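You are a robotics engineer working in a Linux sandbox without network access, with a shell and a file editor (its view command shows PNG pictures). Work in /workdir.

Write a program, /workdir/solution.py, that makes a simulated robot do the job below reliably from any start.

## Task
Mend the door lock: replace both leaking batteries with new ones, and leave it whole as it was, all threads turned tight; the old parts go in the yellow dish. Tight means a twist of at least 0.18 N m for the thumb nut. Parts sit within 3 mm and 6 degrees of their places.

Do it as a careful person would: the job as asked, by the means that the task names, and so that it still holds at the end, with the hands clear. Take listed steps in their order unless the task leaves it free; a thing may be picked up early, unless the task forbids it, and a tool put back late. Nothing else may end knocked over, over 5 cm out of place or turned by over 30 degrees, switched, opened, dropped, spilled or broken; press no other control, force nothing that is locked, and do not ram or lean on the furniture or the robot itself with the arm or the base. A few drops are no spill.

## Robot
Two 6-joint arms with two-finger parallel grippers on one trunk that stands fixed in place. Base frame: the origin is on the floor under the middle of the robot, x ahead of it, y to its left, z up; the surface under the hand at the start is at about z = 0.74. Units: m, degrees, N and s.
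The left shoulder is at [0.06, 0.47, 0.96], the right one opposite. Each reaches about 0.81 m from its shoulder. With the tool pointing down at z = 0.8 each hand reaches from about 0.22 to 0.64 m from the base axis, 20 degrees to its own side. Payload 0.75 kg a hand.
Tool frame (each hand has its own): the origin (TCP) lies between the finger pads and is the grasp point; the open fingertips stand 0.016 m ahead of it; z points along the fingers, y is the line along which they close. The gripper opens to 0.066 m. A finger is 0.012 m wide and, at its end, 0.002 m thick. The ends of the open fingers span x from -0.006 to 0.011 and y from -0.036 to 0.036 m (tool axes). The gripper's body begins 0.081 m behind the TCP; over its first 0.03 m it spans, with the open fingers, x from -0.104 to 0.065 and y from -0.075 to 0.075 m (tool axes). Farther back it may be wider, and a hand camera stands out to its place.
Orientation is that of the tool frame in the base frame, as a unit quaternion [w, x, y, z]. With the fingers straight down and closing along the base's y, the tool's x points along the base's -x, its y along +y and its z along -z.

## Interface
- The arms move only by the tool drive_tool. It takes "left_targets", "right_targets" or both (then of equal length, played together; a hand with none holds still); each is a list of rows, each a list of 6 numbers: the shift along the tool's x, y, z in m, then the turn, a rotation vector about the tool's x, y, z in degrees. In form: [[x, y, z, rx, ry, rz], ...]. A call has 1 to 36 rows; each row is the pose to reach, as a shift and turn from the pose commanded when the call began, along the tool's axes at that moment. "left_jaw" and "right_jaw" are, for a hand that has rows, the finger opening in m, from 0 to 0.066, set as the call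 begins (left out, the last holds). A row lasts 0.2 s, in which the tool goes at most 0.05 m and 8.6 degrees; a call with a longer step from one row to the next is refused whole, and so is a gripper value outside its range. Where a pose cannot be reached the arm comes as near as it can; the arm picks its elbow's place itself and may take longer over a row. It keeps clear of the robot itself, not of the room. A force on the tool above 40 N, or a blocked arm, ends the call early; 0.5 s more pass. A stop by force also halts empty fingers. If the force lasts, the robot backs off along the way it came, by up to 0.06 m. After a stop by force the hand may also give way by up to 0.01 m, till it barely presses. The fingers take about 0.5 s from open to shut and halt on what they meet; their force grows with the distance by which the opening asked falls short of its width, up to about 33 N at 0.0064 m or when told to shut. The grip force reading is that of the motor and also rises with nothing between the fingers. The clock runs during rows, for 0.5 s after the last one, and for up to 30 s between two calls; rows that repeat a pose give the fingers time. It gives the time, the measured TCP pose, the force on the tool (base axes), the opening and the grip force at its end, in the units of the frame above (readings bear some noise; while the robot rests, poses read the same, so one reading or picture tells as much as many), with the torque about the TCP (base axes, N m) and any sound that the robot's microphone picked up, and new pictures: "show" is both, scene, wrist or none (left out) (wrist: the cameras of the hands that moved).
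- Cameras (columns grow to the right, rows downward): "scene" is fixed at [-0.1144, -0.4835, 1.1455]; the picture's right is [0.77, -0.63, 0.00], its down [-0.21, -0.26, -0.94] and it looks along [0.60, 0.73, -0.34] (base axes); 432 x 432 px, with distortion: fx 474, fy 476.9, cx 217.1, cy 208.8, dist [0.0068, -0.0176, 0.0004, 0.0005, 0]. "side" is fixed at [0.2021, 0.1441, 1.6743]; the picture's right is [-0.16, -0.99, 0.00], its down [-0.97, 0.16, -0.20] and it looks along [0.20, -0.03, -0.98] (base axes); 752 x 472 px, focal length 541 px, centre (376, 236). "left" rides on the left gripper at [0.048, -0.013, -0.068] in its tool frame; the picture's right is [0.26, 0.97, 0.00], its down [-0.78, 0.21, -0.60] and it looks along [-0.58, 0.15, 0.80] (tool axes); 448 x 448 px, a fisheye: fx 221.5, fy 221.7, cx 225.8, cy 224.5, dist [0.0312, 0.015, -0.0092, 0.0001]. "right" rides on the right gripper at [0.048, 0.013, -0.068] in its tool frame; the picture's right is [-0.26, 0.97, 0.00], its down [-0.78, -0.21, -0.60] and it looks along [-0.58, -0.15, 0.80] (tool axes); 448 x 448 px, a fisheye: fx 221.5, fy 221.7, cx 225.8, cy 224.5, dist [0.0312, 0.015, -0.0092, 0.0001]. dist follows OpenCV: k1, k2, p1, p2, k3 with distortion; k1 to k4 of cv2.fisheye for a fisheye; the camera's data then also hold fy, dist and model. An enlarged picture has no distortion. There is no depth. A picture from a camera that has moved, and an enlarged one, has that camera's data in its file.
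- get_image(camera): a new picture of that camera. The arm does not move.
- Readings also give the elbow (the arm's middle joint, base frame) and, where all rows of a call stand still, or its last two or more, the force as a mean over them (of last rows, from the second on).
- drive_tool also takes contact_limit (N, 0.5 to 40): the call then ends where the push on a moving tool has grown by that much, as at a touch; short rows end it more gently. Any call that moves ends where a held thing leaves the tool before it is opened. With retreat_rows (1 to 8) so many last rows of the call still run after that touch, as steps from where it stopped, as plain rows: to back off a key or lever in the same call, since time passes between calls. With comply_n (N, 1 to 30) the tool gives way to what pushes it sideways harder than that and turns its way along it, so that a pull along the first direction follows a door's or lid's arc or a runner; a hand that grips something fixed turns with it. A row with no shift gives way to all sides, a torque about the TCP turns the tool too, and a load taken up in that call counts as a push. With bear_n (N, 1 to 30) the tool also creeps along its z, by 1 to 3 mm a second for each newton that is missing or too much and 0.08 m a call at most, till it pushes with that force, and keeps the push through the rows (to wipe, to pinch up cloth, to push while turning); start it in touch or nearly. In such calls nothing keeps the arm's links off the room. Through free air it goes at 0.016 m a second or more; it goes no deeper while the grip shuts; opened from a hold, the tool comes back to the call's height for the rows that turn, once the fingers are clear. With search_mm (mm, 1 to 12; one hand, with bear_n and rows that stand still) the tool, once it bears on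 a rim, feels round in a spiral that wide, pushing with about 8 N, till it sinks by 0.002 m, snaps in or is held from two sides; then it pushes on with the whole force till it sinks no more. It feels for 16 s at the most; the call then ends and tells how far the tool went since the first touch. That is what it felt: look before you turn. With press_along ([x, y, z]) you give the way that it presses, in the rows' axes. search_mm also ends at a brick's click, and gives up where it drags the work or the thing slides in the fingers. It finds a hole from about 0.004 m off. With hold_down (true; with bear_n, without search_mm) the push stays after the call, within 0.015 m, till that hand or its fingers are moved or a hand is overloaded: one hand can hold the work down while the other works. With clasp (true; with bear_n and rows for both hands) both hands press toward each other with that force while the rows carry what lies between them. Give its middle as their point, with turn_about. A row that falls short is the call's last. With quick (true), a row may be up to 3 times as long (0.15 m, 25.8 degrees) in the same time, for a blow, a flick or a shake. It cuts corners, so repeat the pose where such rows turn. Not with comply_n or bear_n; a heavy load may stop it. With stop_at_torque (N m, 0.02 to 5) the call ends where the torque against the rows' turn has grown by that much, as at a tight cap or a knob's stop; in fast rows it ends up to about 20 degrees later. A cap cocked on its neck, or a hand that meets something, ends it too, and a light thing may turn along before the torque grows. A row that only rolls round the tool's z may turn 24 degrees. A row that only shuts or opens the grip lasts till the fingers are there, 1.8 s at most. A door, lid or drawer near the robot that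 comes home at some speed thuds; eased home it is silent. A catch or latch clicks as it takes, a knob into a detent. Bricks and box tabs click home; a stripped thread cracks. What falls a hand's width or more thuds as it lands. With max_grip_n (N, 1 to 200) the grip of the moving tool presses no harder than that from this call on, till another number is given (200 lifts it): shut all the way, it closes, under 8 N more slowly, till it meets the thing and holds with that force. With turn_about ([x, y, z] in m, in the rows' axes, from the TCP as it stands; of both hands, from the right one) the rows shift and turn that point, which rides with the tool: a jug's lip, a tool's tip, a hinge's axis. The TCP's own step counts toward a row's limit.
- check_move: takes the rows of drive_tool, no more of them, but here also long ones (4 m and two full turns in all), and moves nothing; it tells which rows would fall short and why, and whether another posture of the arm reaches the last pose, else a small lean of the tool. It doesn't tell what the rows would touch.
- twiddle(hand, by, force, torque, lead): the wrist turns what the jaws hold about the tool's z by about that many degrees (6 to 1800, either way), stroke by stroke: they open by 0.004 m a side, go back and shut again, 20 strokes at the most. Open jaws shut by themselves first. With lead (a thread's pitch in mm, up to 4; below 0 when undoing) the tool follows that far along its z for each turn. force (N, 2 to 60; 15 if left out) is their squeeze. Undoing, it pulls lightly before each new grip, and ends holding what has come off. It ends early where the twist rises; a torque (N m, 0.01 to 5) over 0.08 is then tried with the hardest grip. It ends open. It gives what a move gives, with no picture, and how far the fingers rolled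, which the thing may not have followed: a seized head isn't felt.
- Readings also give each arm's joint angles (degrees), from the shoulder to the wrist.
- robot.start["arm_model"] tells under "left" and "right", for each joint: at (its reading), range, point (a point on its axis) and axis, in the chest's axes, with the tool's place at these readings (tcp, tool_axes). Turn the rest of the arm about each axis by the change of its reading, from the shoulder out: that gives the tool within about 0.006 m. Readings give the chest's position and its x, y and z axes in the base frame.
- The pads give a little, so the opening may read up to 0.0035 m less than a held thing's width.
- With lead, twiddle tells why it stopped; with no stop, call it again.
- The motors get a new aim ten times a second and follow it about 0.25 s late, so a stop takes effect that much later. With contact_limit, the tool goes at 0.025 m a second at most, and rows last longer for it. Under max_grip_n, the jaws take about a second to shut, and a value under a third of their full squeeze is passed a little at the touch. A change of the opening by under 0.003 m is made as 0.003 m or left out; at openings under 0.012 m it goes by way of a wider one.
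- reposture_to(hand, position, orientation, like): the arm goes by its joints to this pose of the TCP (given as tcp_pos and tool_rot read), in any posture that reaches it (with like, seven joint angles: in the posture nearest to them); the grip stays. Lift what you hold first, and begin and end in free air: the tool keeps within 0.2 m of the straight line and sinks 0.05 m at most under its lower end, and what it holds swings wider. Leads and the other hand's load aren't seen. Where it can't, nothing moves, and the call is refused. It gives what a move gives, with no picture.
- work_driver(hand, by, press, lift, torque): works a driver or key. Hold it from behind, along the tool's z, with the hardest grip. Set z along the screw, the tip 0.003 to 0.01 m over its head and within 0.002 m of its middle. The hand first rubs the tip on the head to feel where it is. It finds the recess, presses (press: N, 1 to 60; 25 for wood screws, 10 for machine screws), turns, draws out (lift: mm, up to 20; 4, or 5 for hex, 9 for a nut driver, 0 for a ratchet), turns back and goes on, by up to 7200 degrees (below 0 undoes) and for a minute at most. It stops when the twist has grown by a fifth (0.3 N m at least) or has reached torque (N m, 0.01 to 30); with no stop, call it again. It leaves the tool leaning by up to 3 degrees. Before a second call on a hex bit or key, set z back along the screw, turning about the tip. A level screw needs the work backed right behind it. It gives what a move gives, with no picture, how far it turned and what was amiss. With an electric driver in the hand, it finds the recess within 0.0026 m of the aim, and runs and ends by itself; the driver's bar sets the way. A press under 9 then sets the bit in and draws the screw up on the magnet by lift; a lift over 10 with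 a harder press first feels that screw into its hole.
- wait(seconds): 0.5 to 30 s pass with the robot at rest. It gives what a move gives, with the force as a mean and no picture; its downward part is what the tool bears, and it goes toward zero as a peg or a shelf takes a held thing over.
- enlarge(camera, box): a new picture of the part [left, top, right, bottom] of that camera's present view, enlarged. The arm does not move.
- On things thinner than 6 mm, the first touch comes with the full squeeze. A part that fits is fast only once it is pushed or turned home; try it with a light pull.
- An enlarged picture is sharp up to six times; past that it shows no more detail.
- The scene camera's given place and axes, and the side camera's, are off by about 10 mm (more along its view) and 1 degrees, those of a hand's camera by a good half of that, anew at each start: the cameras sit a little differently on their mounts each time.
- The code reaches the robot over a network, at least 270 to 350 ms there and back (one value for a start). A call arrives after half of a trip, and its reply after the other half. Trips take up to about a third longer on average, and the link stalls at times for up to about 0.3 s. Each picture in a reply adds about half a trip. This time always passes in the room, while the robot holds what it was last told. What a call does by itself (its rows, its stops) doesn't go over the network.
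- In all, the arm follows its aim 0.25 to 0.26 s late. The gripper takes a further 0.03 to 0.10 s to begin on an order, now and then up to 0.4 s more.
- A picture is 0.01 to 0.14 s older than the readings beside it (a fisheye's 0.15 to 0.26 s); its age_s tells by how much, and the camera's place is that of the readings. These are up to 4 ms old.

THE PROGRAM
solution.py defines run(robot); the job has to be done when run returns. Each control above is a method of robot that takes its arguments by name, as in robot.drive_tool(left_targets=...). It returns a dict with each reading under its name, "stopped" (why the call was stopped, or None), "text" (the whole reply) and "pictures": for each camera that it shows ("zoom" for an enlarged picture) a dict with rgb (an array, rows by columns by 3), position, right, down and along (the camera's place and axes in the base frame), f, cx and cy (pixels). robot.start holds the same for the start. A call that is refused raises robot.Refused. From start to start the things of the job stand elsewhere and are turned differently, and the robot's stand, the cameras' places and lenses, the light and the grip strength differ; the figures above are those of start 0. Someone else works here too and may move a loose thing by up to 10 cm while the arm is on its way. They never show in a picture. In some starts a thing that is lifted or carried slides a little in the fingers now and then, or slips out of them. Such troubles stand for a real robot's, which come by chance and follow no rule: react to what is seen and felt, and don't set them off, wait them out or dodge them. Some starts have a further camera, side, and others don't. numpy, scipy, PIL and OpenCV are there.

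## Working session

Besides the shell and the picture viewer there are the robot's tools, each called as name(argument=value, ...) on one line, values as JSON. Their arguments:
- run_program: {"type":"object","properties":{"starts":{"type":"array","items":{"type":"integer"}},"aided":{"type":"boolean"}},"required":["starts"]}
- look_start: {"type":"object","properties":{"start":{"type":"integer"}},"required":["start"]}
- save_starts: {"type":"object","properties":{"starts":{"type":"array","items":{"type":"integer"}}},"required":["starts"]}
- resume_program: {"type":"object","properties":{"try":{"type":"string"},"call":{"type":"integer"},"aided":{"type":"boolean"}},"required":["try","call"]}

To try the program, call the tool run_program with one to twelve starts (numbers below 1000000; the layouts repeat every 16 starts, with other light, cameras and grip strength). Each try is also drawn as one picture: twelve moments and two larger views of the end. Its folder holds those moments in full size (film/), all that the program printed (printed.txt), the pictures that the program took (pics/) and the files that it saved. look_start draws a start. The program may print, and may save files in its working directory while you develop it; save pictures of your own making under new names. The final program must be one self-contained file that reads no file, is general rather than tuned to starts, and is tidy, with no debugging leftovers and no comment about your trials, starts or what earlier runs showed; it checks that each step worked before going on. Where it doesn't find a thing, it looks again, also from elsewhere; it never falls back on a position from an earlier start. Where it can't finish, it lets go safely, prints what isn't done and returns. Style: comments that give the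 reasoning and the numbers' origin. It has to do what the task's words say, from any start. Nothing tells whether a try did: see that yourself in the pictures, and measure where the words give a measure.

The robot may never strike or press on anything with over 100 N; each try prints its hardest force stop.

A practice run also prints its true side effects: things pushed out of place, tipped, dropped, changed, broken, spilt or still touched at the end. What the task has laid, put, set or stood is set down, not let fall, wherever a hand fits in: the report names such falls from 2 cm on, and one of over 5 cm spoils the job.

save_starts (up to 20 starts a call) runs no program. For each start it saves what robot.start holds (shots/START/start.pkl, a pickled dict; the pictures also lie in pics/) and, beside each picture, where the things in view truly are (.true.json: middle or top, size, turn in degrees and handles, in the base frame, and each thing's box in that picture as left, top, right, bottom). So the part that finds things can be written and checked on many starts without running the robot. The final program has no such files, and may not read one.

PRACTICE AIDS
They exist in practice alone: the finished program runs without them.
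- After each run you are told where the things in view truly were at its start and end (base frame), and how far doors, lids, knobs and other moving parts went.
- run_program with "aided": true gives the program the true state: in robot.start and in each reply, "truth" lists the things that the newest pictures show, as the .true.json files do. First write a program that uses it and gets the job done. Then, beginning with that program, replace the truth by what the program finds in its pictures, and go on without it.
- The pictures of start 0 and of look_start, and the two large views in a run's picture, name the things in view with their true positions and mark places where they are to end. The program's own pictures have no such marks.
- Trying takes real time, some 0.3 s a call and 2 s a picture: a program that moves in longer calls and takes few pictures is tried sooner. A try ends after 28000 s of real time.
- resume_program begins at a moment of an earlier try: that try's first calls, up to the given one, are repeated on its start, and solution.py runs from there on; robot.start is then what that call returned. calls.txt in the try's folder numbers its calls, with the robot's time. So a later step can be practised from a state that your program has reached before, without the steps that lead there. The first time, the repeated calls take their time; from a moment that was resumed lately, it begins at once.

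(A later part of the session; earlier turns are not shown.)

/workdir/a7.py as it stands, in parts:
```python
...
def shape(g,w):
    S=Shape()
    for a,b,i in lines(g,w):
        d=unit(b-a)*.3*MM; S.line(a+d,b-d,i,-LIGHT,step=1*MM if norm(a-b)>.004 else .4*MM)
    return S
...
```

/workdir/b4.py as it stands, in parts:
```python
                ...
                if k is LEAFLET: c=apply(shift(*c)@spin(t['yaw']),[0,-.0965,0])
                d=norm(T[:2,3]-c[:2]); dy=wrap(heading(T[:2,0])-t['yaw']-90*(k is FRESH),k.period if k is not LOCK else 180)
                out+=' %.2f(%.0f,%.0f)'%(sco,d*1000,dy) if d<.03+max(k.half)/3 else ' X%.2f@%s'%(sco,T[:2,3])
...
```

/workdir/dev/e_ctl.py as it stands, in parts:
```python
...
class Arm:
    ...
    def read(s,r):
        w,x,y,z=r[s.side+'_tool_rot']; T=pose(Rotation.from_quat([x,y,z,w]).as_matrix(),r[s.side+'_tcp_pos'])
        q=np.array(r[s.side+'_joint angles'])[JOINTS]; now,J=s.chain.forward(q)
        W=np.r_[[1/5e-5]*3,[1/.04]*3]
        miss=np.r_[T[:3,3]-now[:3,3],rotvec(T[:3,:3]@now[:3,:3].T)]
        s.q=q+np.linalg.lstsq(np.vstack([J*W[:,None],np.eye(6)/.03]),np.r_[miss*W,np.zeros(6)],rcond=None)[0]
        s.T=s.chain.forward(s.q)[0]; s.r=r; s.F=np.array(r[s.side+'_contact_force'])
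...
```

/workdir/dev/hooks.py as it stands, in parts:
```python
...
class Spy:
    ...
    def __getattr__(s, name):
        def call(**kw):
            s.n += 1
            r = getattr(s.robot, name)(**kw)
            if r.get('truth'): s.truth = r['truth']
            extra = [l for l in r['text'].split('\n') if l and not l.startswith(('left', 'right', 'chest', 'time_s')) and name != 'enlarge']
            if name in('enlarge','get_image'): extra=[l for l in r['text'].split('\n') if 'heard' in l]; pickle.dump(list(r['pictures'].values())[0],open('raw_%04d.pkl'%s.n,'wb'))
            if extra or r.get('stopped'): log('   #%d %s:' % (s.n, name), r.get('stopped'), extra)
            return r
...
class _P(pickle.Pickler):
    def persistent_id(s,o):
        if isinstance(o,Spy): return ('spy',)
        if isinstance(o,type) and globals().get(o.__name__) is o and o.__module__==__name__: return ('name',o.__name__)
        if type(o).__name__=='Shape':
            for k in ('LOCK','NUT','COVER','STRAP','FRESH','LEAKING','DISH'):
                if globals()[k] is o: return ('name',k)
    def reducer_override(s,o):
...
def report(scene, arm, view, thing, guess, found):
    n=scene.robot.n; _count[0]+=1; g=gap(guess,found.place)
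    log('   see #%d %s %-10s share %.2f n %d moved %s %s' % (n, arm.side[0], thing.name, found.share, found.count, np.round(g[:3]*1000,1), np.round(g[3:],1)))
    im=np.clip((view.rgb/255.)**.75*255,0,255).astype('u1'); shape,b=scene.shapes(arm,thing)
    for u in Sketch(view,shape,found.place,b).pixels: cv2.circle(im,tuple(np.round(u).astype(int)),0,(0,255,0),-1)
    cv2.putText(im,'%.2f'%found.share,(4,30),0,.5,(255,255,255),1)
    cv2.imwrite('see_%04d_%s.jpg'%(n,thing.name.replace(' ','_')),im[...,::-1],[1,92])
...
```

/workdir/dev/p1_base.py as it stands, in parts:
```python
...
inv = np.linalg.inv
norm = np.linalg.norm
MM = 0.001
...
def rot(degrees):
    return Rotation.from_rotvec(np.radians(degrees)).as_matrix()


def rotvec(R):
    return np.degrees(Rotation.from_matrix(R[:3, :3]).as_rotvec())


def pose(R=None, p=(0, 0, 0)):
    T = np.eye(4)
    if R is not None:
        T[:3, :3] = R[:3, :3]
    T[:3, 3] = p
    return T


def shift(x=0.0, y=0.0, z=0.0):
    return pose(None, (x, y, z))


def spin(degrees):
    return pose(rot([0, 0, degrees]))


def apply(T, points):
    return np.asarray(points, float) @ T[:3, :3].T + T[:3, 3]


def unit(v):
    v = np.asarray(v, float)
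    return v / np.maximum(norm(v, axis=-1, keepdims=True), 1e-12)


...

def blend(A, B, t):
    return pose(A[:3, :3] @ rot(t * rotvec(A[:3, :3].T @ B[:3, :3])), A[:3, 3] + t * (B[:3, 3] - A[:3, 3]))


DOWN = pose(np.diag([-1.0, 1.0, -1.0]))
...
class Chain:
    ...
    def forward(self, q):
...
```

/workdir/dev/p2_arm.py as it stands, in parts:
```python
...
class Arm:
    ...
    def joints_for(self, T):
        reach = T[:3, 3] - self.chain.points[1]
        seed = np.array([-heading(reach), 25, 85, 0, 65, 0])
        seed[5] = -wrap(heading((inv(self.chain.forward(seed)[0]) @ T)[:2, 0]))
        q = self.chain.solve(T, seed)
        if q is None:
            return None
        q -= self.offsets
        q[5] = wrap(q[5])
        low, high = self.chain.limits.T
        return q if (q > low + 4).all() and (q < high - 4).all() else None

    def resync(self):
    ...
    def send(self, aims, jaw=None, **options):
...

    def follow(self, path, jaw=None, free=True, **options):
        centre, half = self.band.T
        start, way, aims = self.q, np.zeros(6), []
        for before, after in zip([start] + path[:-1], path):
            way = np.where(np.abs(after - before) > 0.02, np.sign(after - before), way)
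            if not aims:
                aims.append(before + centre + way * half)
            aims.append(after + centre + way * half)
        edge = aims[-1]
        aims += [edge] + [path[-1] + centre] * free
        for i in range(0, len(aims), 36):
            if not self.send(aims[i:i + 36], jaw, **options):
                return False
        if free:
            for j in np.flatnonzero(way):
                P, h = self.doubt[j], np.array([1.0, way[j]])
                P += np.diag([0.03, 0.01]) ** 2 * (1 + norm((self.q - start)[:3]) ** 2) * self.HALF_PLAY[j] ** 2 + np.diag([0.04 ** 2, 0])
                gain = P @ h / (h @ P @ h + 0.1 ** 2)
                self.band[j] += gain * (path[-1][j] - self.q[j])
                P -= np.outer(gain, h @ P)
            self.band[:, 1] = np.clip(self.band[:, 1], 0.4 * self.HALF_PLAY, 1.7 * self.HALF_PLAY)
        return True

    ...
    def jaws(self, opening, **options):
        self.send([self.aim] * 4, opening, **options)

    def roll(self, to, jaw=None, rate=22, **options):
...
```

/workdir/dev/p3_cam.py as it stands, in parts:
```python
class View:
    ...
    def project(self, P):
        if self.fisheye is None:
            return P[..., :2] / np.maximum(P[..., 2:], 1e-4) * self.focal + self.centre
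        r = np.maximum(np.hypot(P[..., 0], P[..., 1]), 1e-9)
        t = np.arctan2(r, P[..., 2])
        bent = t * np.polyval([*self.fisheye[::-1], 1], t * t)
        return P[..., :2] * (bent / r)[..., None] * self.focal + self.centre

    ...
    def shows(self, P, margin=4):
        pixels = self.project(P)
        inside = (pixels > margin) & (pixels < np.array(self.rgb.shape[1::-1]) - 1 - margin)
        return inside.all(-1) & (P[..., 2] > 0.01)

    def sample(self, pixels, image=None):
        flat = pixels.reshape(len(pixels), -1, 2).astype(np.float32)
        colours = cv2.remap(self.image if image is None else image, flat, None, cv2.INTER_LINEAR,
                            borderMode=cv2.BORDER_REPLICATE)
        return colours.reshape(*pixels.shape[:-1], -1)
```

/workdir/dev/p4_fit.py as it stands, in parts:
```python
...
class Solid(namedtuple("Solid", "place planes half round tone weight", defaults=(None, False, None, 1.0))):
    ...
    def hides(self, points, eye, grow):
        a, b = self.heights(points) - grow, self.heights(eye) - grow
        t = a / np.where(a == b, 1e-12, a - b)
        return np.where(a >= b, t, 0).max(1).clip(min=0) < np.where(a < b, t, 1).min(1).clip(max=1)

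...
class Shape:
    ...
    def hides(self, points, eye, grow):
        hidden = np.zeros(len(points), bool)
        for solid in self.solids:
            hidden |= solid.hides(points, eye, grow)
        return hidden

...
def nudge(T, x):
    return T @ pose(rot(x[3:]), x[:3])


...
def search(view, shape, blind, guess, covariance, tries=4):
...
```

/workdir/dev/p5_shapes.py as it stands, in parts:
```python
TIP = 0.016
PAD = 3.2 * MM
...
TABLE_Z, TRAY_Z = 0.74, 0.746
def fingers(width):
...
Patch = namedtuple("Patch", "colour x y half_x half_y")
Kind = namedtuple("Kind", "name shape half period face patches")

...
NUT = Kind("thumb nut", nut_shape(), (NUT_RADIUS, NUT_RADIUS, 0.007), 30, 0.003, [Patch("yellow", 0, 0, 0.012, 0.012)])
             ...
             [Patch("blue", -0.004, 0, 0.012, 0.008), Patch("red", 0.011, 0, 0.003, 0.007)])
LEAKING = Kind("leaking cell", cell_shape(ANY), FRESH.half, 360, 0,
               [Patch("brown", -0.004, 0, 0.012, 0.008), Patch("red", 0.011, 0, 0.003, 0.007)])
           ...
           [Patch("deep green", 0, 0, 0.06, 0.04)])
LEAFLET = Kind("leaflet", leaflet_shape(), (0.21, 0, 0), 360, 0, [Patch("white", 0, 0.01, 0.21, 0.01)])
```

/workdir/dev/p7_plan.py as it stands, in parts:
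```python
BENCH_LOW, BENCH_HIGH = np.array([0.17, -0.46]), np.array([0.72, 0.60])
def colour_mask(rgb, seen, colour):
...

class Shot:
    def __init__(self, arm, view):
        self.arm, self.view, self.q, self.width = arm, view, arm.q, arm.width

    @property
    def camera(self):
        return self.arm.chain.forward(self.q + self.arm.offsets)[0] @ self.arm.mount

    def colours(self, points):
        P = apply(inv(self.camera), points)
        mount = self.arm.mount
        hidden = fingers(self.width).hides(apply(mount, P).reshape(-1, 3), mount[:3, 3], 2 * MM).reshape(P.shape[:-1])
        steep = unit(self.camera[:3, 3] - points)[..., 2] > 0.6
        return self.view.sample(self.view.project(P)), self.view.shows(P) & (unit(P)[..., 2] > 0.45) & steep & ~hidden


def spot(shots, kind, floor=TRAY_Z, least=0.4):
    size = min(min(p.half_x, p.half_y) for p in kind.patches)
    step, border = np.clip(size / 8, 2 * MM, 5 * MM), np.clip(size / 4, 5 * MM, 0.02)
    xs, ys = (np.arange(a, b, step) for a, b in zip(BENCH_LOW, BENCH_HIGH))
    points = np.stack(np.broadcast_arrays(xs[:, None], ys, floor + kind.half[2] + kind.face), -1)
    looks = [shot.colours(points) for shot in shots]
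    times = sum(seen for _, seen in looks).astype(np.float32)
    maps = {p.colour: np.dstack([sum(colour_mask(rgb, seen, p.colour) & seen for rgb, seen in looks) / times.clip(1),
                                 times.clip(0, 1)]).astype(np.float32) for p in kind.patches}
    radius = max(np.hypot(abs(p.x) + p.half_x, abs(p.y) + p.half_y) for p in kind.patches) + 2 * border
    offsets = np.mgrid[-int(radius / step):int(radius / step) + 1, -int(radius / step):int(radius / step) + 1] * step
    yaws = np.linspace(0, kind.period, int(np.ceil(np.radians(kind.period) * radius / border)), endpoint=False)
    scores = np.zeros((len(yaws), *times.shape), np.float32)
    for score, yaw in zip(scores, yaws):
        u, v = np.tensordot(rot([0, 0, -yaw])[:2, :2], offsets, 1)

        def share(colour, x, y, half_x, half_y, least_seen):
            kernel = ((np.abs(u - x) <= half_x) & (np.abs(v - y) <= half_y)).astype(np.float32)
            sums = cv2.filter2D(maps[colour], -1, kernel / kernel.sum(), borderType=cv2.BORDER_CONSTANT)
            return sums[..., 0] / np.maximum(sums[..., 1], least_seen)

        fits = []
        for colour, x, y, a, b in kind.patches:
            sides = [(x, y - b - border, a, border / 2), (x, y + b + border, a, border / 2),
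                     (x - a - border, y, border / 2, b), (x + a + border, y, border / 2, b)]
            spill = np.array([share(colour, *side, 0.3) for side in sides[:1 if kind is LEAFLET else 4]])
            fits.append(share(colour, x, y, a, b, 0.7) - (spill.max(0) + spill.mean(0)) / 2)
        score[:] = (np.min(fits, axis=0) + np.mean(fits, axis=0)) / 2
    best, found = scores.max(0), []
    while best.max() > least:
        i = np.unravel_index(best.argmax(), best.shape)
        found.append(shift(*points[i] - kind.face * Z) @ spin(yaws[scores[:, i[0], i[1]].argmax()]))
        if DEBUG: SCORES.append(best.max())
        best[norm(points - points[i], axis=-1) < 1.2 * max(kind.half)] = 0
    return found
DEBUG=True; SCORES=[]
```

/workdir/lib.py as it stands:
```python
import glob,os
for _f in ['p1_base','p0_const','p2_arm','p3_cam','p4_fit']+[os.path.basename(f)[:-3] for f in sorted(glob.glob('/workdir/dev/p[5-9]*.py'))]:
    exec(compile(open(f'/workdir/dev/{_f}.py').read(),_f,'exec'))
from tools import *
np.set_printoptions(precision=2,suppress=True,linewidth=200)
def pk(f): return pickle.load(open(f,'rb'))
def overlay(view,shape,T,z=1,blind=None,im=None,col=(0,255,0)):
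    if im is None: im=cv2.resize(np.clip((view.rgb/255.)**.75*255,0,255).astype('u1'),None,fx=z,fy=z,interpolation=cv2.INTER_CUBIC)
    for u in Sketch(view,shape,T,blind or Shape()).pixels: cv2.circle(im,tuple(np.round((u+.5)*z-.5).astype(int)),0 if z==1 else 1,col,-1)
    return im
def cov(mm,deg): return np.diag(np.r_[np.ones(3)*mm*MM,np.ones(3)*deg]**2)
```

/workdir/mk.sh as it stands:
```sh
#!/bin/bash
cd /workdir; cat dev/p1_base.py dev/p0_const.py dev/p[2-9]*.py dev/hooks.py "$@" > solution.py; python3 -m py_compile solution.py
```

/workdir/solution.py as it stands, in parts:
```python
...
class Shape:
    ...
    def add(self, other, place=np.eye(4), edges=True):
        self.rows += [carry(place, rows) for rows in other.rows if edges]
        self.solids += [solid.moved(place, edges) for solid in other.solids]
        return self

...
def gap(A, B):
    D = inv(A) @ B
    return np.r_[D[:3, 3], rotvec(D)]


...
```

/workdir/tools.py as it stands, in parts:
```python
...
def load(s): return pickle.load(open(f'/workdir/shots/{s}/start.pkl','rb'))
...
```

```bash
cd /workdir; kill -- -$(cat /tmp/bash_jobs.1000/d7810711a40d/pid); python3 - <<'E'
s=open('dev/p7_plan.py').read()
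s=s[:s.index('def spot')]+'''def spot(shots, kind, floor=TRAY_Z, least=0.4):
    size = min(min(p.half_x, p.half_y) for p in kind.patches)
    step, border = np.clip(size / 8, 2 * MM, 4 * MM), np.clip(size / 4, 5 * MM, 0.02)
    xs, ys = (np.arange(a, b, step) for a, b in zip(BENCH_LOW, BENCH_HIGH))
    points = np.stack(np.broadcast_arrays(xs[:, None], ys, floor + kind.half[2] + kind.face), -1)
    looks = [shot.colours(points) for shot in shots]
    times = sum(seen for _, seen in looks)
    maps = {p.colour: np.dstack([sum(colour_mask(rgb, seen, p.colour) & seen for rgb, seen in looks) / times.clip(1),
                                 times.clip(0, 1)]).astype(np.float32) for p in kind.patches}
    first = kind.patches[0]
    anchors = points[cv2.blur(maps[first.colour][..., 0], (5, 5)) > 0.3]
    anchors = anchors[np.random.default_rng(0).permutation(len(anchors))[:3000]]
    if not len(anchors):
        return []

    def share(turn, colour, x, y, half_x, half_y, least_seen):
        u, v = np.meshgrid(*(np.linspace(-0.9, 0.9, int(np.clip(h / step, 3, 10))) * h for h in (half_x, half_y)))
        grid = apply(turn, np.c_[u.ravel() + x - first.x, v.ravel() + y - first.y, 0 * u.ravel()])
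        cells = ((anchors[:, None, :2] + grid[:, :2] - BENCH_LOW) / step)[..., ::-1].astype(np.float32)
        hit, seen = cv2.remap(maps[colour], cells, None, cv2.INTER_LINEAR).mean(1).T
        return hit / np.maximum(seen, least_seen)

    low, high = kind.yaws
    turns = [spin(yaw) for yaw in np.arange(low, high, np.degrees(border / max(kind.half)) * 0.8)]
    scores = []
    for turn in turns:
        fits = []
        for colour, x, y, a, b in kind.patches:
            sides = [(x, y - b - border, a, border / 2), (x, y + b + border, a, border / 2),
                     (x - a - border, y, border / 2, b), (x + a + border, y, border / 2, b)]
            spill = np.array([share(turn, colour, *side, 0.3) for side in sides[:1 if kind is LEAFLET else 4]])
            fits.append(share(turn, colour, x, y, a, b, 0.7) - (spill.max(0) + spill.mean(0)) / 2)
        scores.append((np.min(fits, axis=0) + np.mean(fits, axis=0)) / 2)
    best, way, found = np.max(scores, axis=0), np.argmax(scores, axis=0), []
    while best.max() > least:
        i = best.argmax()
        found.append(shift(*anchors[i]) @ turns[way[i]] @ shift(-first.x, -first.y, -kind.face))
        if DEBUG: SCORES.append(best.max())
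        best[norm(anchors - anchors[i], axis=1) < 1.6 * max(kind.half)] = 0
    return found
DEBUG=True; SCORES=[]
'''
open('dev/p7_plan.py','w').write(s)
s=open('dev/p5_shapes.py').read()
s=s.replace('half period face','half yaws face').replace('(0.21, 0, 0), 360','(0.21, 0, 0), (-120, -60)').replace('), 360,','), (0, 360),').replace('half, 360,','half, (0, 360),').replace('), 180,','), (0, 180),').replace('), 30,','), (0, 1),')
s=s.replace('PLATE_HEIGHT), (0, 360)','PLATE_HEIGHT), (0, 180)')
open('dev/p5_shapes.py','w').write(s)
E
sed -i 's/k.period if k is not LOCK else 180/max(180,k.yaws[1])/' b4.py; timeout 500 python3 b4.py TRAY LEAFLET FRESH LOCK | sort -k2,2 -s
```

```text
32 fresh cell 0.6s  |A 0.54(11,-5) |B 0.67(8,5) |C 0.65(8,-5) 0.49(6,-9) |D 0.73(20,5) |E 0.74(18,5) 0.65(18,8)
33 fresh cell 0.5s  |A 0.53(2,-14) |B 0.82(5,-1) |C 0.47(4,11) |D 0.76(9,-1) 0.72(14,-2) |E 0.74(13,-2)
34 fresh cell 0.5s  |A 0.50(9,-25) |B 0.72(3,2) |C 0.39(9,-12) |D 0.77(8,2) 0.69(25,2) |E 0.74(13,2) 0.67(22,2)
35 fresh cell 0.5s  |A |B 0.46(3,5) 0.36(4,31) |C |D 0.74(9,-9) 0.71(14,18) |E 0.73(14,18)
36 fresh cell 0.5s  |A 0.60(6,170) 0.59(6,-15) |B 0.64(3,-1) |C 0.73(1,-1) 0.66(2,170) |D |E 0.76(8,-177) 0.71(9,-1)
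37 fresh cell 0.5s  |A 0.32(15,24) |B 0.78(7,-3) 0.55(9,-3) |C 0.43(15,24) |D 0.73(1,-3) 0.71(11,-3) |E 0.72(8,-3)
38 fresh cell 0.5s  |A 0.69(9,-180) |B 0.65(11,-180) 0.63(13,-6) |C 0.71(9,-180) 0.68(8,8) |D 0.50(10,-180) 0.31(21,-6) |E 0.70(15,-6)
39 fresh cell 0.5s  |A |B 0.71(6,175) |C 0.69(8,10) 0.65(4,175) |D 0.43(8,10) |E 0.66(7,-4) 0.63(2,175)
32 leaflet 1.5s  |all 0.82(24,1) X0.27@[ 0.16 -0.3 ] |L 0.91(15,1) X0.26@[0.28 0.27]
33 leaflet 1.5s  |all 0.89(6,0) |L 0.92(7,0)
34 leaflet 1.4s  |all 0.72(23,-2) |L 0.97(9,-0) X0.32@[0.34 0.22]
35 leaflet 1.4s  |all 0.80(5,-1) |L 0.89(6,0)
36 leaflet 1.3s  |all 0.91(4,-1) X0.27@[0.42 0.44] X0.26@[ 0.26 -0.03] |L 0.87(3,-1) X0.61@[ 0.26 -0.08] X0.32@[0.41 0.42]
37 leaflet 1.4s  |all 0.73(8,-1) X0.36@[0.26 0.24] |L 0.88(22,-1) X0.35@[0.26 0.2 ]
38 leaflet 1.3s  |all 0.90(15,0) |L 0.90(27,0)
39 leaflet 1.4s  |all 0.78(7,0) |L 0.96(97,0) X0.37@[0.33 0.19]
32 lock 2.3s  |A 0.76(8,2) |B 0.73(7,-1) |C 0.34(9,6) |D 0.50(11,-1) |E
33 lock 2.6s  |A 0.74(7,1) |B 0.77(5,1) |C |D 0.70(7,1) |E
34 lock 2.6s  |A 0.73(7,0) |B 0.71(2,-3) |C |D 0.65(4,-3) |E
35 lock 1.9s  |A 0.72(2,-1) |B 0.72(2,-1) |C |D 0.65(2,-1) |E
36 lock 2.9s  |A 0.74(3,-1) |B 0.73(6,-1) |C |D |E
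37 lock 2.2s  |A 0.68(8,-0) |B 0.77(6,-0) |C |D |E
38 lock 1.9s  |A 0.74(7,-1) |B 0.73(12,2) |C |D |E
39 lock 2.4s  |A 0.65(2,-1) |B 0.75(2,-1) |C |D 0.70(3,-1) |E
32 tray 3.1s  |all 0.92(18,2) |L 0.94(10,2)
33 tray 2.8s  |all 0.99(7,2) |L 0.98(7,2)
34 tray 2.7s  |all 0.98(10,-3) |L 0.98(8,-0)
35 tray 2.7s  |all 0.99(3,-1) |L 1.00(5,-1)
36 tray 2.6s  |all 0.94(12,1) |L 0.96(10,1)
37 tray 2.7s  |all 0.91(2,-3) |L 0.93(11,3)
38 tray 2.8s  |all 1.00(9,1) |L 1.00(12,1)
39 tray 2.8s  |all 0.99(5,2) |L 0.98(7,2)
```

```bash
cd /workdir; timeout 550 python3 b4.py DISH REST TUB COVER NUT| sort -k2,2 -s
```

```text
32 cell rest 2.5s  |A X0.56@[0.63 0.19] 0.49(24,89) X0.41@[0.34 0.21] X0.41@[0.71 0.28] X0.40@[0.31 0.29] X0.38@[0.61 0.27] X0.38@[0.7  0.18] |B 0.94(8,-1) X0.55@[ 0.7  -0.03] X0.48@[0.69 0.24] X0.45@[0.61 0.25] X0.44@[0.71 0.16] X0.43@[0.71 0.07] X0.43@[ 0.61 -0.02] X0.36@[0.4  0.32] X0.33@[0.63 0.05] X0.32@[0.32 0.3 ] X0.31@[0.61 0.11] X0.29@[0.32 0.22] X0.29@[0.63 0.19] |C 0.93(4,-1) X0.69@[0.35 0.22] X0.55@[0.69 0.21] X0.52@[0.37 0.32] X0.48@[0.64 0.3 ] X0.44@[ 0.7  -0.12] X0.43@[0.69 0.14] X0.36@[0.62 0.19] X0.35@[0.7  0.01] X0.35@[0.61 0.06] X0.33@[ 0.62 -0.08] X0.29@[0.71 0.08] X0.27@[ 0.61 -0.01] |D 0.97(17,-1) X0.79@[ 0.7  -0.05] X0.62@[ 0.6  -0.06] |E 0.96(13,-1) X0.48@[0.6  0.29] X0.47@[0.67 0.26] X0.38@[0.61 0.21] X0.38@[0.7  0.04] X0.36@[0.61 0.09] X0.34@[ 0.61 -0.06] X0.34@[ 0.68 -0.07] X0.29@[0.6  0.02]
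33 cell rest 2.5s  |A X0.55@[0.7  0.19] X0.53@[0.34 0.25] X0.46@[0.63 0.19] X0.41@[0.36 0.18] X0.40@[0.69 0.28] X0.37@[0.62 0.26] X0.33@[0.43 0.22] |B X0.58@[0.63 0.28] 0.53(14,20) X0.49@[ 0.71 -0.06] X0.48@[0.71 0.05] X0.45@[0.71 0.15] X0.43@[ 0.61 -0.05] X0.43@[0.34 0.23] X0.38@[0.61 0.03] X0.34@[0.43 0.27] X0.33@[0.69 0.23] X0.31@[0.63 0.18] X0.29@[0.61 0.11] |C 0.87(3,-0) X0.64@[0.38 0.18] X0.45@[0.69 0.13] X0.43@[0.69 0.02] X0.43@[0.4  0.25] X0.40@[0.61 0.26] X0.37@[0.62 0.17] X0.37@[0.68 0.25] X0.35@[0.61 0.01] X0.31@[ 0.61 -0.08] X0.26@[0.61 0.11] |D 0.96(13,-0) X0.59@[ 0.7  -0.08] X0.43@[ 0.61 -0.02] X0.35@[ 0.62 -0.09] X0.25@[ 0.69 -0.01] |E 0.96(12,-0) X0.67@[0.7  0.18] X0.50@[0.69 0.07] X0.46@[0.61 0.27] X0.39@[0.62 0.2 ] X0.37@[ 0.61 -0.08] X0.35@[ 0.7 -0. ] X0.34@[0.61 0.05] X0.34@[ 0.69 -0.09] X0.29@[0.61 0.13]
34 cell rest 2.5s  |A X0.48@[0.64 0.2 ] X0.43@[0.37 0.19] X0.42@[0.71 0.21] X0.39@[0.37 0.25] X0.28@[0.46 0.21] |B 0.90(7,-3) X0.51@[ 0.64 -0.04] X0.49@[0.65 0.22] X0.34@[0.39 0.26] X0.31@[0.66 0.13] X0.30@[0.64 0.03] X0.28@[0.46 0.25] |C 0.87(7,-3) X0.51@[0.71 0.14] X0.47@[0.38 0.26] X0.43@[0.37 0.19] X0.41@[0.64 0.21] X0.40@[ 0.65 -0.15] X0.38@[ 0.67 -0.03] X0.36@[ 0.71 -0.09] X0.35@[0.7  0.22] X0.33@[0.65 0.13] X0.31@[0.64 0.06] X0.28@[0.72 0.06] |D 0.96(14,-3) X0.45@[ 0.64 -0.02] X0.39@[ 0.64 -0.15] X0.31@[ 0.7  -0.16] |E 0.95(15,-3) X0.62@[0.64 0.23] X0.55@[0.71 0.02] X0.54@[0.7  0.19] X0.44@[ 0.65 -0.16] X0.44@[ 0.72 -0.14] X0.39@[ 0.71 -0.08] X0.36@[ 0.64 -0.02] X0.35@[0.65 0.1 ] X0.33@[ 0.64 -0.09] X0.30@[0.64 0.16] X0.29@[0.46 0.29]
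35 cell rest 2.5s  |A 0.89(3,-0) X0.52@[0.68 0.19] X0.42@[0.59 0.24] X0.42@[0.37 0.2 ] X0.32@[0.39 0.27] X0.26@[0.65 0.26] |B 0.84(4,-0) X0.56@[0.68 0.22] X0.49@[0.43 0.26] X0.48@[0.69 0.14] X0.46@[0.59 0.25] X0.44@[ 0.69 -0.02] X0.43@[0.61 0.01] X0.35@[0.65 0.28] X0.34@[0.71 0.07] X0.33@[0.61 0.18] X0.30@[0.61 0.1 ] X0.28@[0.31 0.04] X0.25@[0.37 0.22] |C X0.48@[0.64 0.3 ] X0.47@[ 0.71 -0.09] X0.44@[0.37 0.2 ] X0.41@[0.7  0.06] X0.38@[0.59 0.25] X0.36@[ 0.68 -0.03] X0.36@[0.61 0.16] X0.33@[0.67 0.24] X0.31@[0.61 0.01] X0.30@[0.68 0.12] X0.29@[0.4  0.26] X0.29@[ 0.63 -0.08] X0.27@[0.71 0.19] X0.26@[0.61 0.1 ] |D 0.93(9,-0) X0.54@[ 0.61 -0.08] X0.52@[ 0.71 -0.08] X0.26@[ 0.68 -0.02] |E 0.93(10,-0) X0.58@[0.59 0.28] X0.57@[0.68 0.16] X0.44@[0.68 0.05] X0.44@[0.67 0.25] X0.38@[0.59 0.18] X0.38@[ 0.71 -0.09] X0.37@[ 0.7  -0.02] X0.35@[0.61 0.03] X0.34@[ 0.62 -0.07] X0.29@[0.6  0.11]
36 cell rest 2.3s  |A 0.87(3,-2) X0.48@[0.6  0.21] X0.39@[0.59 0.28] X0.38@[0.28 0.12] X0.36@[0.44 0.37] X0.30@[0.51 0.36] X0.27@[0.69 0.18] X0.26@[0.38 0.34] X0.26@[0.68 0.31] |B 0.58(12,-22) X0.52@[0.6  0.29] X0.46@[ 0.7  -0.03] X0.45@[0.68 0.18] X0.41@[0.44 0.42] X0.38@[ 0.59 -0.02] X0.36@[ 0.29 -0.06] X0.34@[0.71 0.1 ] X0.30@[0.6  0.16] X0.26@[0.6  0.07] X0.25@[0.28 0.03] |C 0.95(0,-2) X0.58@[0.41 0.34] X0.55@[0.62 0.31] X0.52@[0.49 0.39] X0.38@[ 0.69 -0.12] X0.36@[0.68 0.25] X0.36@[0.6 0.2] X0.34@[0.69 0.15] X0.27@[ 0.61 -0.07] X0.27@[0.6  0.13] X0.26@[0.69 0.01] X0.26@[0.61 0.03] X0.25@[ 0.67 -0.06] |D X0.79@[ 0.7  -0.05] X0.68@[ 0.6  -0.05] |E 0.85(9,-2) X0.56@[0.69 0.21] X0.43@[0.67 0.11] X0.42@[0.69 0.04] X0.37@[0.59 0.23] X0.33@[0.59 0.07] X0.33@[ 0.68 -0.07] X0.33@[ 0.59 -0.06] X0.31@[0.59 0.01] X0.30@[0.59 0.16]
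37 cell rest 2.3s  |A 0.92(9,1) X0.45@[0.69 0.32] X0.38@[0.67 0.16] X0.35@[0.3  0.21] X0.34@[0.68 0.22] X0.30@[0.29 0.28] |B 0.94(8,1) X0.43@[0.67 0.2 ] X0.40@[ 0.64 -0.04] X0.39@[0.3 0.3] X0.38@[0.65 0.07] X0.33@[0.29 0.23] X0.29@[0.3  0.06] X0.27@[0.36 0.32] |C 0.94(9,1) X0.44@[0.67 0.19] X0.41@[ 0.64 -0.04] X0.37@[0.65 0.07] X0.37@[0.7  0.01] X0.31@[0.72 0.09] X0.27@[0.65 0.13] |D 0.88(12,1) X0.55@[ 0.68 -0.05] |E 0.88(10,-6) X0.49@[ 0.71 -0.03] X0.41@[0.66 0.24] X0.41@[0.64 0.08] X0.37@[ 0.64 -0.03] X0.26@[0.65 0.15]
38 cell rest 2.4s  |A 0.79(9,5) X0.44@[0.57 0.19] X0.40@[0.28 0.37] X0.38@[0.58 0.42] X0.38@[0.28 0.3 ] X0.33@[0.58 0.32] X0.30@[0.66 0.46] X0.29@[0.69 0.14] X0.29@[0.69 0.28] X0.28@[0.57 0.26] |B 0.97(9,-2) X0.50@[0.65 0.23] X0.44@[0.55 0.22] X0.39@[0.54 0.07] X0.38@[0.28 0.41] X0.32@[0.55 0.15] X0.28@[0.68 0.05] X0.25@[0.7  0.16] |C X0.44@[0.69 0.  ] X0.39@[0.58 0.34] X0.38@[0.61 0.46] X0.33@[0.71 0.23] X0.30@[0.56 0.19] X0.30@[0.55 0.09] X0.30@[0.64 0.4 ] X0.29@[0.64 0.14] X0.29@[0.71 0.07] X0.28@[0.72 0.13] X0.27@[0.63 0.22] X0.27@[0.57 0.28] |D 0.90(14,-2) |E X0.42@[0.63 0.27] X0.41@[0.57 0.29] X0.38@[0.71 0.19] X0.31@[0.67 0.05] X0.30@[0.55 0.07] X0.30@[0.56 0.23] X0.28@[0.55 0.14] X0.27@[0.64 0.17]
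39 cell rest 2.6s  |A 0.97(9,-1) X0.86@[0.68 0.17] X0.47@[0.37 0.24] X0.43@[0.36 0.17] |B 0.92(0,-1) X0.54@[0.68 0.18] X0.45@[ 0.65 -0.05] X0.36@[0.35 0.2 ] X0.33@[0.67 0.09] X0.32@[0.41 0.24] X0.29@[0.65 0.01] |C 0.90(3,-1) X0.52@[0.69 0.18] X0.46@[0.38 0.22] X0.42@[ 0.7  -0.14] X0.41@[ 0.63 -0.19] X0.40@[ 0.66 -0.07] X0.36@[0.67 0.07] |D 0.95(7,-1) X0.47@[ 0.63 -0.03] X0.47@[ 0.7 -0.2] X0.41@[ 0.71 -0.13] X0.41@[ 0.62 -0.17] X0.33@[ 0.62 -0.1 ] X0.32@[ 0.7  -0.04] |E 0.94(8,-1) X0.59@[ 0.71 -0.04] X0.51@[ 0.71 -0.19] X0.45@[0.68 0.2 ] X0.43@[0.64 0.03] X0.37@[ 0.63 -0.19] X0.36@[ 0.64 -0.06] X0.35@[ 0.71 -0.12] X0.35@[0.65 0.1 ] X0.29@[0.46 0.27] X0.27@[ 0.63 -0.12]
32 cover 1.0s  |A 0.26(48,20) |B 0.63(8,-1) X0.34@[0.67 0.12] |C 0.35(25,-7) X0.26@[0.65 0.1 ] |D X0.51@[0.34 0.17] X0.29@[ 0.21 -0.13] X0.25@[0.41 0.08] |E 0.39(35,-28) X0.31@[0.63 0.13]
33 cover 1.0s  |A X0.34@[0.41 0.13] X0.26@[0.41 0.02] |B 0.62(9,1) X0.39@[0.67 0.11] X0.28@[ 0.63 -0.07] |C 0.40(25,11) X0.30@[0.64 0.06] |D 0.46(10,-21) X0.32@[ 0.65 -0.04] |E 0.49(28,22) X0.32@[0.66 0.12]
34 cover 0.9s  |A |B 0.62(8,-2) X0.40@[0.69 0.04] |C X0.37@[0.69 0.01] 0.31(27,14) X0.29@[ 0.69 -0.12] |D 0.55(6,3) X0.32@[ 0.68 -0.1 ] |E X0.28@[0.67 0.06] 0.27(37,-29) X0.27@[ 0.66 -0.13]
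35 cover 0.8s  |A |B 0.40(32,-0) X0.30@[0.66 0.1 ] |C |D 0.59(9,5) X0.36@[ 0.64 -0.05] |E X0.33@[0.65 0.11]
36 cover 0.7s  |A |B 0.52(7,4) X0.27@[0.65 0.14] |C 0.48(28,-7) |D 0.54(44,-7) |E
37 cover 0.6s  |A |B X0.38@[ 0.67 -0.02] 0.32(25,23) |C X0.42@[0.71 0.15] |D 0.61(7,-9) |E X0.27@[0.65 0.01]
38 cover 0.8s  |A X0.48@[0.19 0.38] X0.26@[0.58 0.22] |B X0.45@[0.19 0.2 ] 0.44(12,55) |C X0.25@[0.6  0.28] |D 0.50(29,-15) |E
39 cover 0.8s  |A |B X0.48@[ 0.67 -0.04] 0.37(23,14) |C |D 0.46(11,-2) X0.27@[ 0.67 -0.15] |E X0.31@[0.69 0.01]
32 thumb nut 0.4s  |A X0.71@[0.4  0.04] 0.70(19,71) |B 0.74(15,71) 0.67(26,71) |C 0.44(9,71) 0.41(17,71) |D X0.82@[0.36 0.23] X0.53@[0.4  0.12] |E
33 thumb nut 0.4s  |A X0.66@[ 0.42 -0.01] 0.60(24,73) |B 0.72(19,73) 0.66(26,73) |C |D X0.53@[0.39 0.19] X0.53@[0.43 0.07] |E 0.68(29,73) X0.29@[ 0.36 -0.07]
34 thumb nut 0.4s  |A X0.69@[ 0.37 -0.01] 0.63(28,-88) |B 0.75(10,-88) 0.66(23,-88) |C 0.33(11,-88) |D X0.58@[0.38 0.07] X0.51@[0.38 0.19] |E
35 thumb nut 0.4s  |A X0.69@[0.32 0.01] 0.63(22,-70) |B 0.70(24,-70) 0.69(6,-70) |C X0.34@[0.72 0.23] |D X0.54@[0.32 0.09] X0.52@[0.36 0.2 ] |E
36 thumb nut 0.4s  |A 0.72(13,-66) 0.70(11,-66) |B X0.69@[0.4  0.34] 0.59(33,-66) |C 0.31(31,-66) |D |E
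37 thumb nut 0.4s  |A X0.71@[ 0.35 -0.08] X0.68@[0.31 0.03] 0.63(25,85) |B 0.71(20,85) 0.70(4,85) |C |D 0.58(33,85) |E X0.32@[ 0.36 -0.16]
38 thumb nut 0.4s  |A 0.67(19,84) 0.66(31,84) X0.62@[0.28 0.02] |B 0.68(24,84) X0.66@[0.27 0.3 ] |C X0.25@[0.62 0.29] |D |E
39 thumb nut 0.3s  |A X0.60@[ 0.34 -0.03] 0.57(32,-83) X0.30@[ 0.3  -0.07] X0.30@[ 0.34 -0.11] |B 0.74(7,-83) 0.72(16,-83) |C |D X0.68@[0.37 0.18] 0.54(34,-83) |E
32 tub 0.4s  |A |B 0.99(21,2) |C |D 0.76(44,2) |E 0.90(34,2)
33 tub 0.4s  |A |B 0.75(23,2) |C |D 0.52(40,-21) |E 0.97(27,2)
34 tub 0.3s  |A |B |C |D 0.98(31,2) |E 0.88(35,2)
35 tub 0.4s  |A |B 0.74(28,2) |C |D 0.90(34,2) |E 0.90(36,-6)
36 tub 0.5s  |A |B 0.95(13,2) |C |D 0.98(8,2) |E 0.80(13,2)
37 tub 0.4s  |A |B 0.99(17,2) |C |D 0.69(37,9) |E 0.90(31,2)
38 tub 0.4s  |A |B 0.98(10,2) |C |D 0.99(17,2) |E 0.74(16,2)
39 tub 0.4s  |A |B 1.00(15,2) |C |D 0.50(42,-52) |E 0.86(22,2)
32 yellow dish 0.4s  |A |B 0.89(7,-4) |C |D 0.98(14,5) |E
33 yellow dish 0.5s  |A |B 0.86(5,3) |C |D 0.99(12,3) |E 0.47(36,12)
34 yellow dish 0.5s  |A |B 0.76(7,-6) |C |D 0.98(10,-6) |E 0.94(12,3)
35 yellow dish 0.4s  |A |B 0.89(7,-6) |C |D 0.99(11,3) |E
36 yellow dish 0.5s  |A 0.86(3,-5) |B 0.99(4,-5) |C |D 0.82(3,-5) |E
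37 yellow dish 0.4s  |A |B 0.93(4,-0) |C |D 0.96(8,-0) |E 0.28(34,-0)
38 yellow dish 0.3s  |A |B 0.79(6,-14) |C |D 0.91(12,4) |E
39 yellow dish 0.5s  |A X0.45@[ 0.32 -0.06] |B 0.85(4,5) |C |D 0.92(8,-4) |E
```

```bash
cd /workdir; grep -n "roll(" dev/*.py | grep -v "def roll" | cut -c1-420; grep -v "see\|stops so" runs/010_start0/log.txt | sed -n 1,32p | cut -c1-200
```

```text
dev/e2.py:6:        roll(L,-160,jaw=.036); state(L,'back')
dev/e2.py:8:        roll(L,-140,rate=5); log('M',L.reply['left_moment'])
dev/e2.py:9:        roll(L,160); state(L,'turned'); log('M',L.reply['left_moment'],L.reply['left_grip_force'])
dev/e3.py:5:    roll(L,-20); L.jaws(0)
dev/e3.py:15:        roll(L,-160,jaw=.036); L.jaws(0); state(L,'shut'); roll(L,160); state(L,'turned')
dev/e3.py:18:    roll(L,-20)
    lifted #76 t 165 p [395.06  74.44 854.18]  w 25.1 F [-5.1  3.5 -4.4] q6 -20
      down #80 t 172 p [290.82  21.66 760.74] err [ 0.82  1.66 -3.26] rot [ 0.57 -0.04  0.13] w 25.1 F [-3.5  5.8 -1.3] q6 -7
fix h1 res 0.29 129 moved [-5.29 -3.21 -6.18] [ 1.84 -1.47  0.24]
      grip #97 t 202 p [363.28 166.15 815.04] err [ 0.56 -0.62  1.04] rot [-0.1  -0.45 -0.2 ] w 39.9 F [ 1.5 -0.2 -1.2] q6 -29
fix h2 res 0.39 108 moved [-0.31 -2.81 -1.3 ] [-0.81  0.95 -0.38]
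      grip #103 t 211 p [363.19 167.9  813.21] err [ 0.46  1.13 -0.79] rot [ 0.22 -0.05  0.22] w 39.9 F [-6.9  6.7 -1.6] q6 -28
      shut #105 t 215 p [363.44 167.04 813.74]  w 24.3 F [-3.   3.1 -0.2] q6 -159
    turned #106 t 219 p [363.84 166.86 814.22]  w 24.3 F [-0.7  1.1  0.4] q6 160
      shut #109 t 227 p [364.39 166.38 814.42]  w 25.1 F [ 2.2 -0.7 -0.6] q6 -159
    turned #110 t 231 p [364.39 166.4  814.5 ]  w 24.7 F [-2.5  3.4  0.1] q6 159
      shut #113 t 238 p [364.55 166.3  814.71]  w 25.1 F [ 1.1 -0.9 -1. ] q6 -159
    turned #114 t 242 p [364.28 166.16 815.  ]  w 24.3 F [-2.6  1.8 -0.8] q6 159
      shut #117 t 250 p [364.68 166.11 815.19]  w 24.7 F [ 2.2 -0.9  0.2] q6 -159
    turned #118 t 253 p [364.18 166.06 815.08]  w 24.3 F [-2.4  1.9  0.4] q6 159
      shut #121 t 261 p [364.75 165.94 815.2 ]  w 25.1 F [ 2.5 -1.1  1.2] q6 -160
    turned #122 t 265 p [364.33 165.67 815.16]  w 25.1 F [-2.3  1.6 -0.5] q6 160
      shut #125 t 273 p [364.56 166.15 815.39]  w 24.3 F [ 2.4 -1.2  0.8] q6 -159
    turned #126 t 276 p [364.45 165.62 815.34]  w 24.3 F [-3.5  2.9  0.2] q6 159
      shut #129 t 284 p [364.65 165.83 815.47]  w 24.7 F [ 2.4 -0.2  1.5] q6 -160
    turned #130 t 288 p [364.42 165.51 815.56]  w 24.7 F [-3.9  3.4  0.1] q6 159
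    lifted #131 t 291 p [365.82 163.48 855.96]  w 24.7 F [ 7.4 -8.2 -0.3] q6 160
[([0.392, 0.181, 0.778], -71.0, 0), ([0.366, 0.167, 0.849], 3.0, 2), ([0.293, 0.011, 0.753], -131.0, 0)]
      down #136 t 301 p [280.37  71.1  762.76] err [ 0.37  1.1  -1.24] rot [ 0.16  0.1  -0.02] w 24.7 F [-4.1  6.  -2.2] q6 -11
fix h3 res 0.62 114 moved [ 6.29 -4.08  3.15] [ 2.82  2.44 -0.04]
fix h4 res 0.16 126 moved [-4.38  9.94  1.28] [-4.19 -1.9   0.29]
CHECKPOINT cover call 150
     cover #154 t 332 p [378.54 119.52 795.37] err [-0.46  0.02 -0.63] rot [ 0.1   0.1  -0.12] w 65.7 F [-2.6  2.5 -1.3] q6 -23
   #155 get_image: None ['taken']
      shut #156 t 335 p [379.24 119.35 795.84] err [ 0.24 -0.15 -0.16] rot [-0.04  0.08 -0.22] w 57.0 F [-2.   2.1  0.5] q6 -23
    lifted #157 t 339 p [380.21 120.15 854.49]  w 57.0 F [ 3.4 -2.7 -2. ] q6 -23
   #158 get_image: None ['taken']
[([0.392, 0.181, 0.778], -71.0, 0), ([0.38, 0.123, 0.838], -71.0, 1)]
```

```bash
cd /workdir; python3 - <<'E'
s=open('dev/p7_plan.py').read()
a=s.index('class Shot'); b=s.index('def spot')
shot=s[a:b]
s=s[:a]+s[b:]
s=s.replace('''        found.append(shift(*anchors[i]) @ turns[way[i]] @ shift(-first.x, -first.y, -kind.face))
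        if DEBUG: SCORES.append(best.max())
''','''        found.append((best[i], shift(*anchors[i]) @ turns[way[i]] @ shift(-first.x, -first.y, -kind.face)))
''').replace("DEBUG=True; SCORES=[]\n","")
open('dev/p6_spot.py','w').write(s)
import os; os.remove('dev/p7_plan.py'); os.remove('dev/p6_scene.py')
s=open('dev/p2_arm.py').read()
s=s.replace('''    def follow(self, path, jaw=None, free=True, **options):
        centre, half = self.band.T
''','''    def follow(self, path, jaw=None, free=True, **options):
        centre, half = self.band.T
        path = [a + (b - a) * t for a, b in zip([self.q] + path[:-1], path) for t in self.row_ends(a, b)]
''')
s=s.replace('''    def follow(self, path''','''    def row_ends(self, a, b):
        D = inv(self.chain.forward(a)[0]) @ self.chain.forward(b)[0]
        n = int(max(norm(D[:3, 3]) / 0.04, norm(rotvec(D)) / 7.6)) + 1
        return np.arange(1, n + 1) / n

    def follow(self, path''')
s=s.replace('''    @property
    def tool(self):
        return self.chain.forward(self.q + self.offsets)[0]
''','''    def tool_at(self, q):
        return self.chain.forward(q + self.offsets)[0]

    @property
    def tool(self):
        return self.tool_at(self.q)

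    @property
    def shoulder(self):
        return self.chain.points[1]
''').replace("reach = T[:3, 3] - self.chain.points[1]","reach = T[:3, 3] - self.shoulder")
s=s.replace('''        return q if (q > low + 4).all() and (q < high - 4).all() else None
''','''        return q if (q > low + 4).all() and (q < high - 4).all() and q[2] > 12 else None

    def reaches(self, T):
        q = self.joints_for(T)
        return q is not None and q[2] > 28 and abs(q[5]) < 166
''')
s=s.replace('''        self.send([self.aim] * 4, opening, **options)
''','''        self.send([self.aim] * 4, opening, **options)
''')
open('dev/p2_arm.py','w').write(s)
s=open('dev/p1_base.py').read()
s=s.replace('''def blend(A, B, t):
    return pose(A[:3, :3] @ rot(t * rotvec(A[:3, :3].T @ B[:3, :3])), A[:3, 3] + t * (B[:3, 3] - A[:3, 3]))
''','''def angle(a, b):
    return np.degrees(np.arccos(np.clip(unit(a) @ unit(b), -1, 1)))


def turn_onto(a, b):
    return rot(angle(a, b) * unit(np.cross(a, b)))


def block(half, centre=(0, 0, 0), step=np.inf):
    sides = [np.linspace(-h, h, int(2 * h / step) + 2) if h else [0.0] for h in half]
    return np.stack(np.meshgrid(*sides), -1).reshape(-1, 3) + centre
''')
open('dev/p1_base.py','w').write(s)
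E
cat > dev/p7_scene.py <<'E'


def spread(xy, z, tilt, yaw):
    return np.array([xy * MM, xy * MM, z * MM, tilt, tilt, yaw])


class Thing:
    def __init__(self, kind):
        self.kind, self.place, self.holder = kind, None, None

    @property
    def world(self):
        if isinstance(self.holder, Arm):
            return self.holder.tool @ self.place
        return self.place if self.holder is None else self.holder.world @ self.place

    @property
    def centre(self):
        return self.world[:3, 3]

    def extent(self, margin):
        return apply(self.world, block(np.array(self.kind.half) + margin))


class Shot:
    def __init__(self, arm, view):
        self.arm, self.view, self.q, self.width = arm, view, arm.q, arm.width

    @property
    def camera(self):
        return self.arm.tool_at(self.q) @ self.arm.mount

    def colours(self, points):
        P, mount = apply(inv(self.camera), points), self.arm.mount
        hidden = fingers(self.width).hides(apply(mount, P).reshape(-1, 3), mount[:3, 3], 2 * MM).reshape(P.shape[:-1])
        steep = unit(self.camera[:3, 3] - points)[..., 2] > 0.6
        return self.view.sample(self.view.project(P)), self.view.shows(P) & (unit(P)[..., 2] > 0.45) & steep & ~hidden


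class Scene:
    def __init__(self, robot):
        self.robot = robot
        self.arms = Arm(robot, "left"), Arm(robot, "right")
        self.slots, self.P, self.last_look = {}, np.zeros((0, 0)), {}
        for arm in self.arms:
            self.reset(arm, np.r_[1.0, 1.0, 1.0, 2.5, 2.5, 2.5, spread(6, 6, 0.5, 0.5)])

    @property
    def things(self):
        return [key for key in self.slots if isinstance(key, Thing) and key.place is not None]

    def reset(self, key, doubt):
        if key not in self.slots:
            self.slots[key] = len(self.P) + np.arange(len(doubt))
            self.P = block_diag(self.P, np.eye(len(doubt)))
        self.P[self.slots[key]] = self.P[:, self.slots[key]] = 0
        self.loosen(key, doubt)

    def loosen(self, key, doubt):
        i = self.slots[key][:len(doubt)]
        self.P[i, i] += np.square(doubt)

    def put(self, thing, place, doubt, holder=None):
        thing.place, thing.holder = place, holder
        self.reset(thing, doubt)

    def relative(self, arm, thing, x):
        base = np.eye(4) if thing.holder is arm else inv(arm.tool_at(arm.q + x[:6])) @ thing.world @ inv(thing.place)
        return inv(nudge(arm.mount, x[6:12])) @ base @ nudge(thing.place, x[12:])

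    def shapes(self, arm, thing):
        own, others = Shape().add(thing.kind.shape), Shape()
        if thing.kind.name != "fingers":
            others.add(fingers(arm.width), inv(arm.mount), False)
        for other in self.things:
            if other.holder is thing:
                own.add(other.kind.shape, other.place, other.kind is NUT)
            elif other is not thing:
                others.add(other.kind.shape, inv(arm.camera) @ other.world, False)
        return own, others

    def match(self, shot, thing):
        arm = shot.arm
        guess = self.relative(arm, thing, np.zeros(18))
        H = np.array([gap(guess, self.relative(arm, thing, 1e-5 * e)) / 1e-5 for e in np.eye(18)]).T
        i = np.r_[self.slots[arm], self.slots[thing]]
        scatter = spread(0.03, 0.03, 0.03, 0.03) if thing.holder is arm else spread(0.15, 0.3, 0.15, 0.07)
        S = H @ self.P[np.ix_(i, i)] @ H.T + np.diag(scatter ** 2)
        found = search(shot.view, *self.shapes(arm, thing), guess, S)
        report(self, arm, shot.view, thing, guess, found)
        return found, gap(guess, found.place), S, self.P[:, i] @ H.T @ inv(S)

    def measure(self, shot, thing, least=0.5):
        found, surprise, S, gain = self.match(shot, thing)
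        if found.share < least:
            return False
        x = gain @ surprise
        self.P -= gain @ (S - inv(inv(S) + found.information)) @ gain.T
        self.P = (self.P + self.P.T) / 2
        for key, i in self.slots.items():
            if isinstance(key, Arm):
                key.offsets, key.mount = key.offsets + x[i[:6]], nudge(key.mount, x[i[6:]])
            elif key.place is not None:
                key.place = nudge(key.place, x[i])
        return True

    def identify(self, shot, thing, places, doubt, holder=None, least=0.5):
        def share(place):
            self.put(thing, place, doubt, holder)
            return self.match(shot, thing)[0].share

        self.put(thing, max(places, key=share) if len(places) > 1 else places[0], doubt, holder)
        if not self.measure(shot, thing, least):
            thing.place = None
        return thing.place is not None

    def picture(self, arm, points=None):
        moved = norm(arm.q[:3] - self.last_look.get(arm, arm.q)[:3])
        self.loosen(arm, np.array([1, 1, 1, 3, 3, 3]) * (0.005 + 0.002 * moved))
        self.last_look[arm] = arm.q
        if points is None:
            return Shot(arm, View(self.robot.get_image(camera=arm.side)["pictures"][arm.side]))
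        lens = View(self.robot.start["pictures"][arm.side])
        pixels = lens.project(apply(inv(arm.camera), points))
        size = np.array(lens.rgb.shape[1::-1])
        half = np.clip(np.ptp(pixels, axis=0).max() / 2, 40, 135)
        middle = np.clip((pixels.min(0) + pixels.max(0)) / 2, half, size - 1 - half)
        box = [int(v) for v in np.r_[middle - half, middle + half]]
        return Shot(arm, View(self.robot.enlarge(camera=arm.side, box=box)["pictures"]["zoom"]))

    def find_mount(self, arm):
        for opening in (0.05, 0.02):
            arm.jaws(opening)
            tips = Thing(Kind("fingers", fingers(arm.width)))
            shot = self.picture(arm, apply(arm.tool, block((0.017, opening / 2 + 0.02, 0), (PAD, 0, TIP))))
            seen = self.identify(shot, tips, [np.eye(4)], spread(0.05, 0.05, 0.05, 0.05), arm, 0.7)
            tips.place = None
            if not seen:
                return False
        return True
E
sed -i 's/Kind = namedtuple("Kind", "name shape half yaws face patches")/Kind = namedtuple("Kind", "name shape half yaws face patches", defaults=(None,) * 4)/' dev/p5_shapes.py
python3 - <<'E'
s=open('/workdir/dev/hooks.py').read()
s=s.replace("thing.name","thing.kind.name")
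s=s.replace('''        if type(o).__name__=='Shape':
            for k in ('LOCK','NUT','COVER','STRAP','FRESH','LEAKING','DISH'):
''','''        if type(o).__name__=='Kind':
            if o.name=='fingers': return ('name','NUT')
            for k in ('LOCK','NUT','COVER','STRAP','FRESH','LEAKING','DISH','TRAY','REST','TUB','LEAFLET'):
''')
s=s.replace("if l and not l.startswith(('left', 'right', 'chest', 'time_s')) and name != 'enlarge']","if l and not l.startswith(('left', 'right', 'chest', 'time_s','stops so far','stopped in')) and name != 'enlarge']")
open('/workdir/dev/hooks.py','w').write(s)
E
python3 - <<'E'
import sys; sys.path.insert(0,'/workdir')
import os; os.chdir('/workdir')
from lib import *
st=load(0)
class Rb: start=st
a=Arm(Rb,'left')
print(a.shoulder, a.chain.points)
for lean in range(0,50,5):
    out=[]
    for q3 in (28,12):
        r=.5
        while True:
            d=unit([1,-1,0]); T=pose(rot(lean*np.cross(d,Z)),a.shoulder*[1,1,0]+r*d+[0,0,.758])@DOWN; q=a.joints_for(T)
            if q is None or q[2]<q3: break
            r+=.002
        out.append(r)
    print(lean,np.array(out)*1000)
E
```

```text
[0.06 0.47 0.96] [[0.06 0.47 0.91]
 [0.06 0.47 0.96]
 [0.18 0.42 1.24]
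 [0.36 0.33 1.22]
 [0.45 0.29 1.21]
 [0.45 0.29 1.11]]
0 [590. 590.]
5 [608. 608.]
10 [624. 624.]
15 [640. 640.]
20 [656. 656.]
25 [670. 670.]
30 [684. 684.]
35 [694. 694.]
40 [704. 704.]
45 [712. 712.]
```

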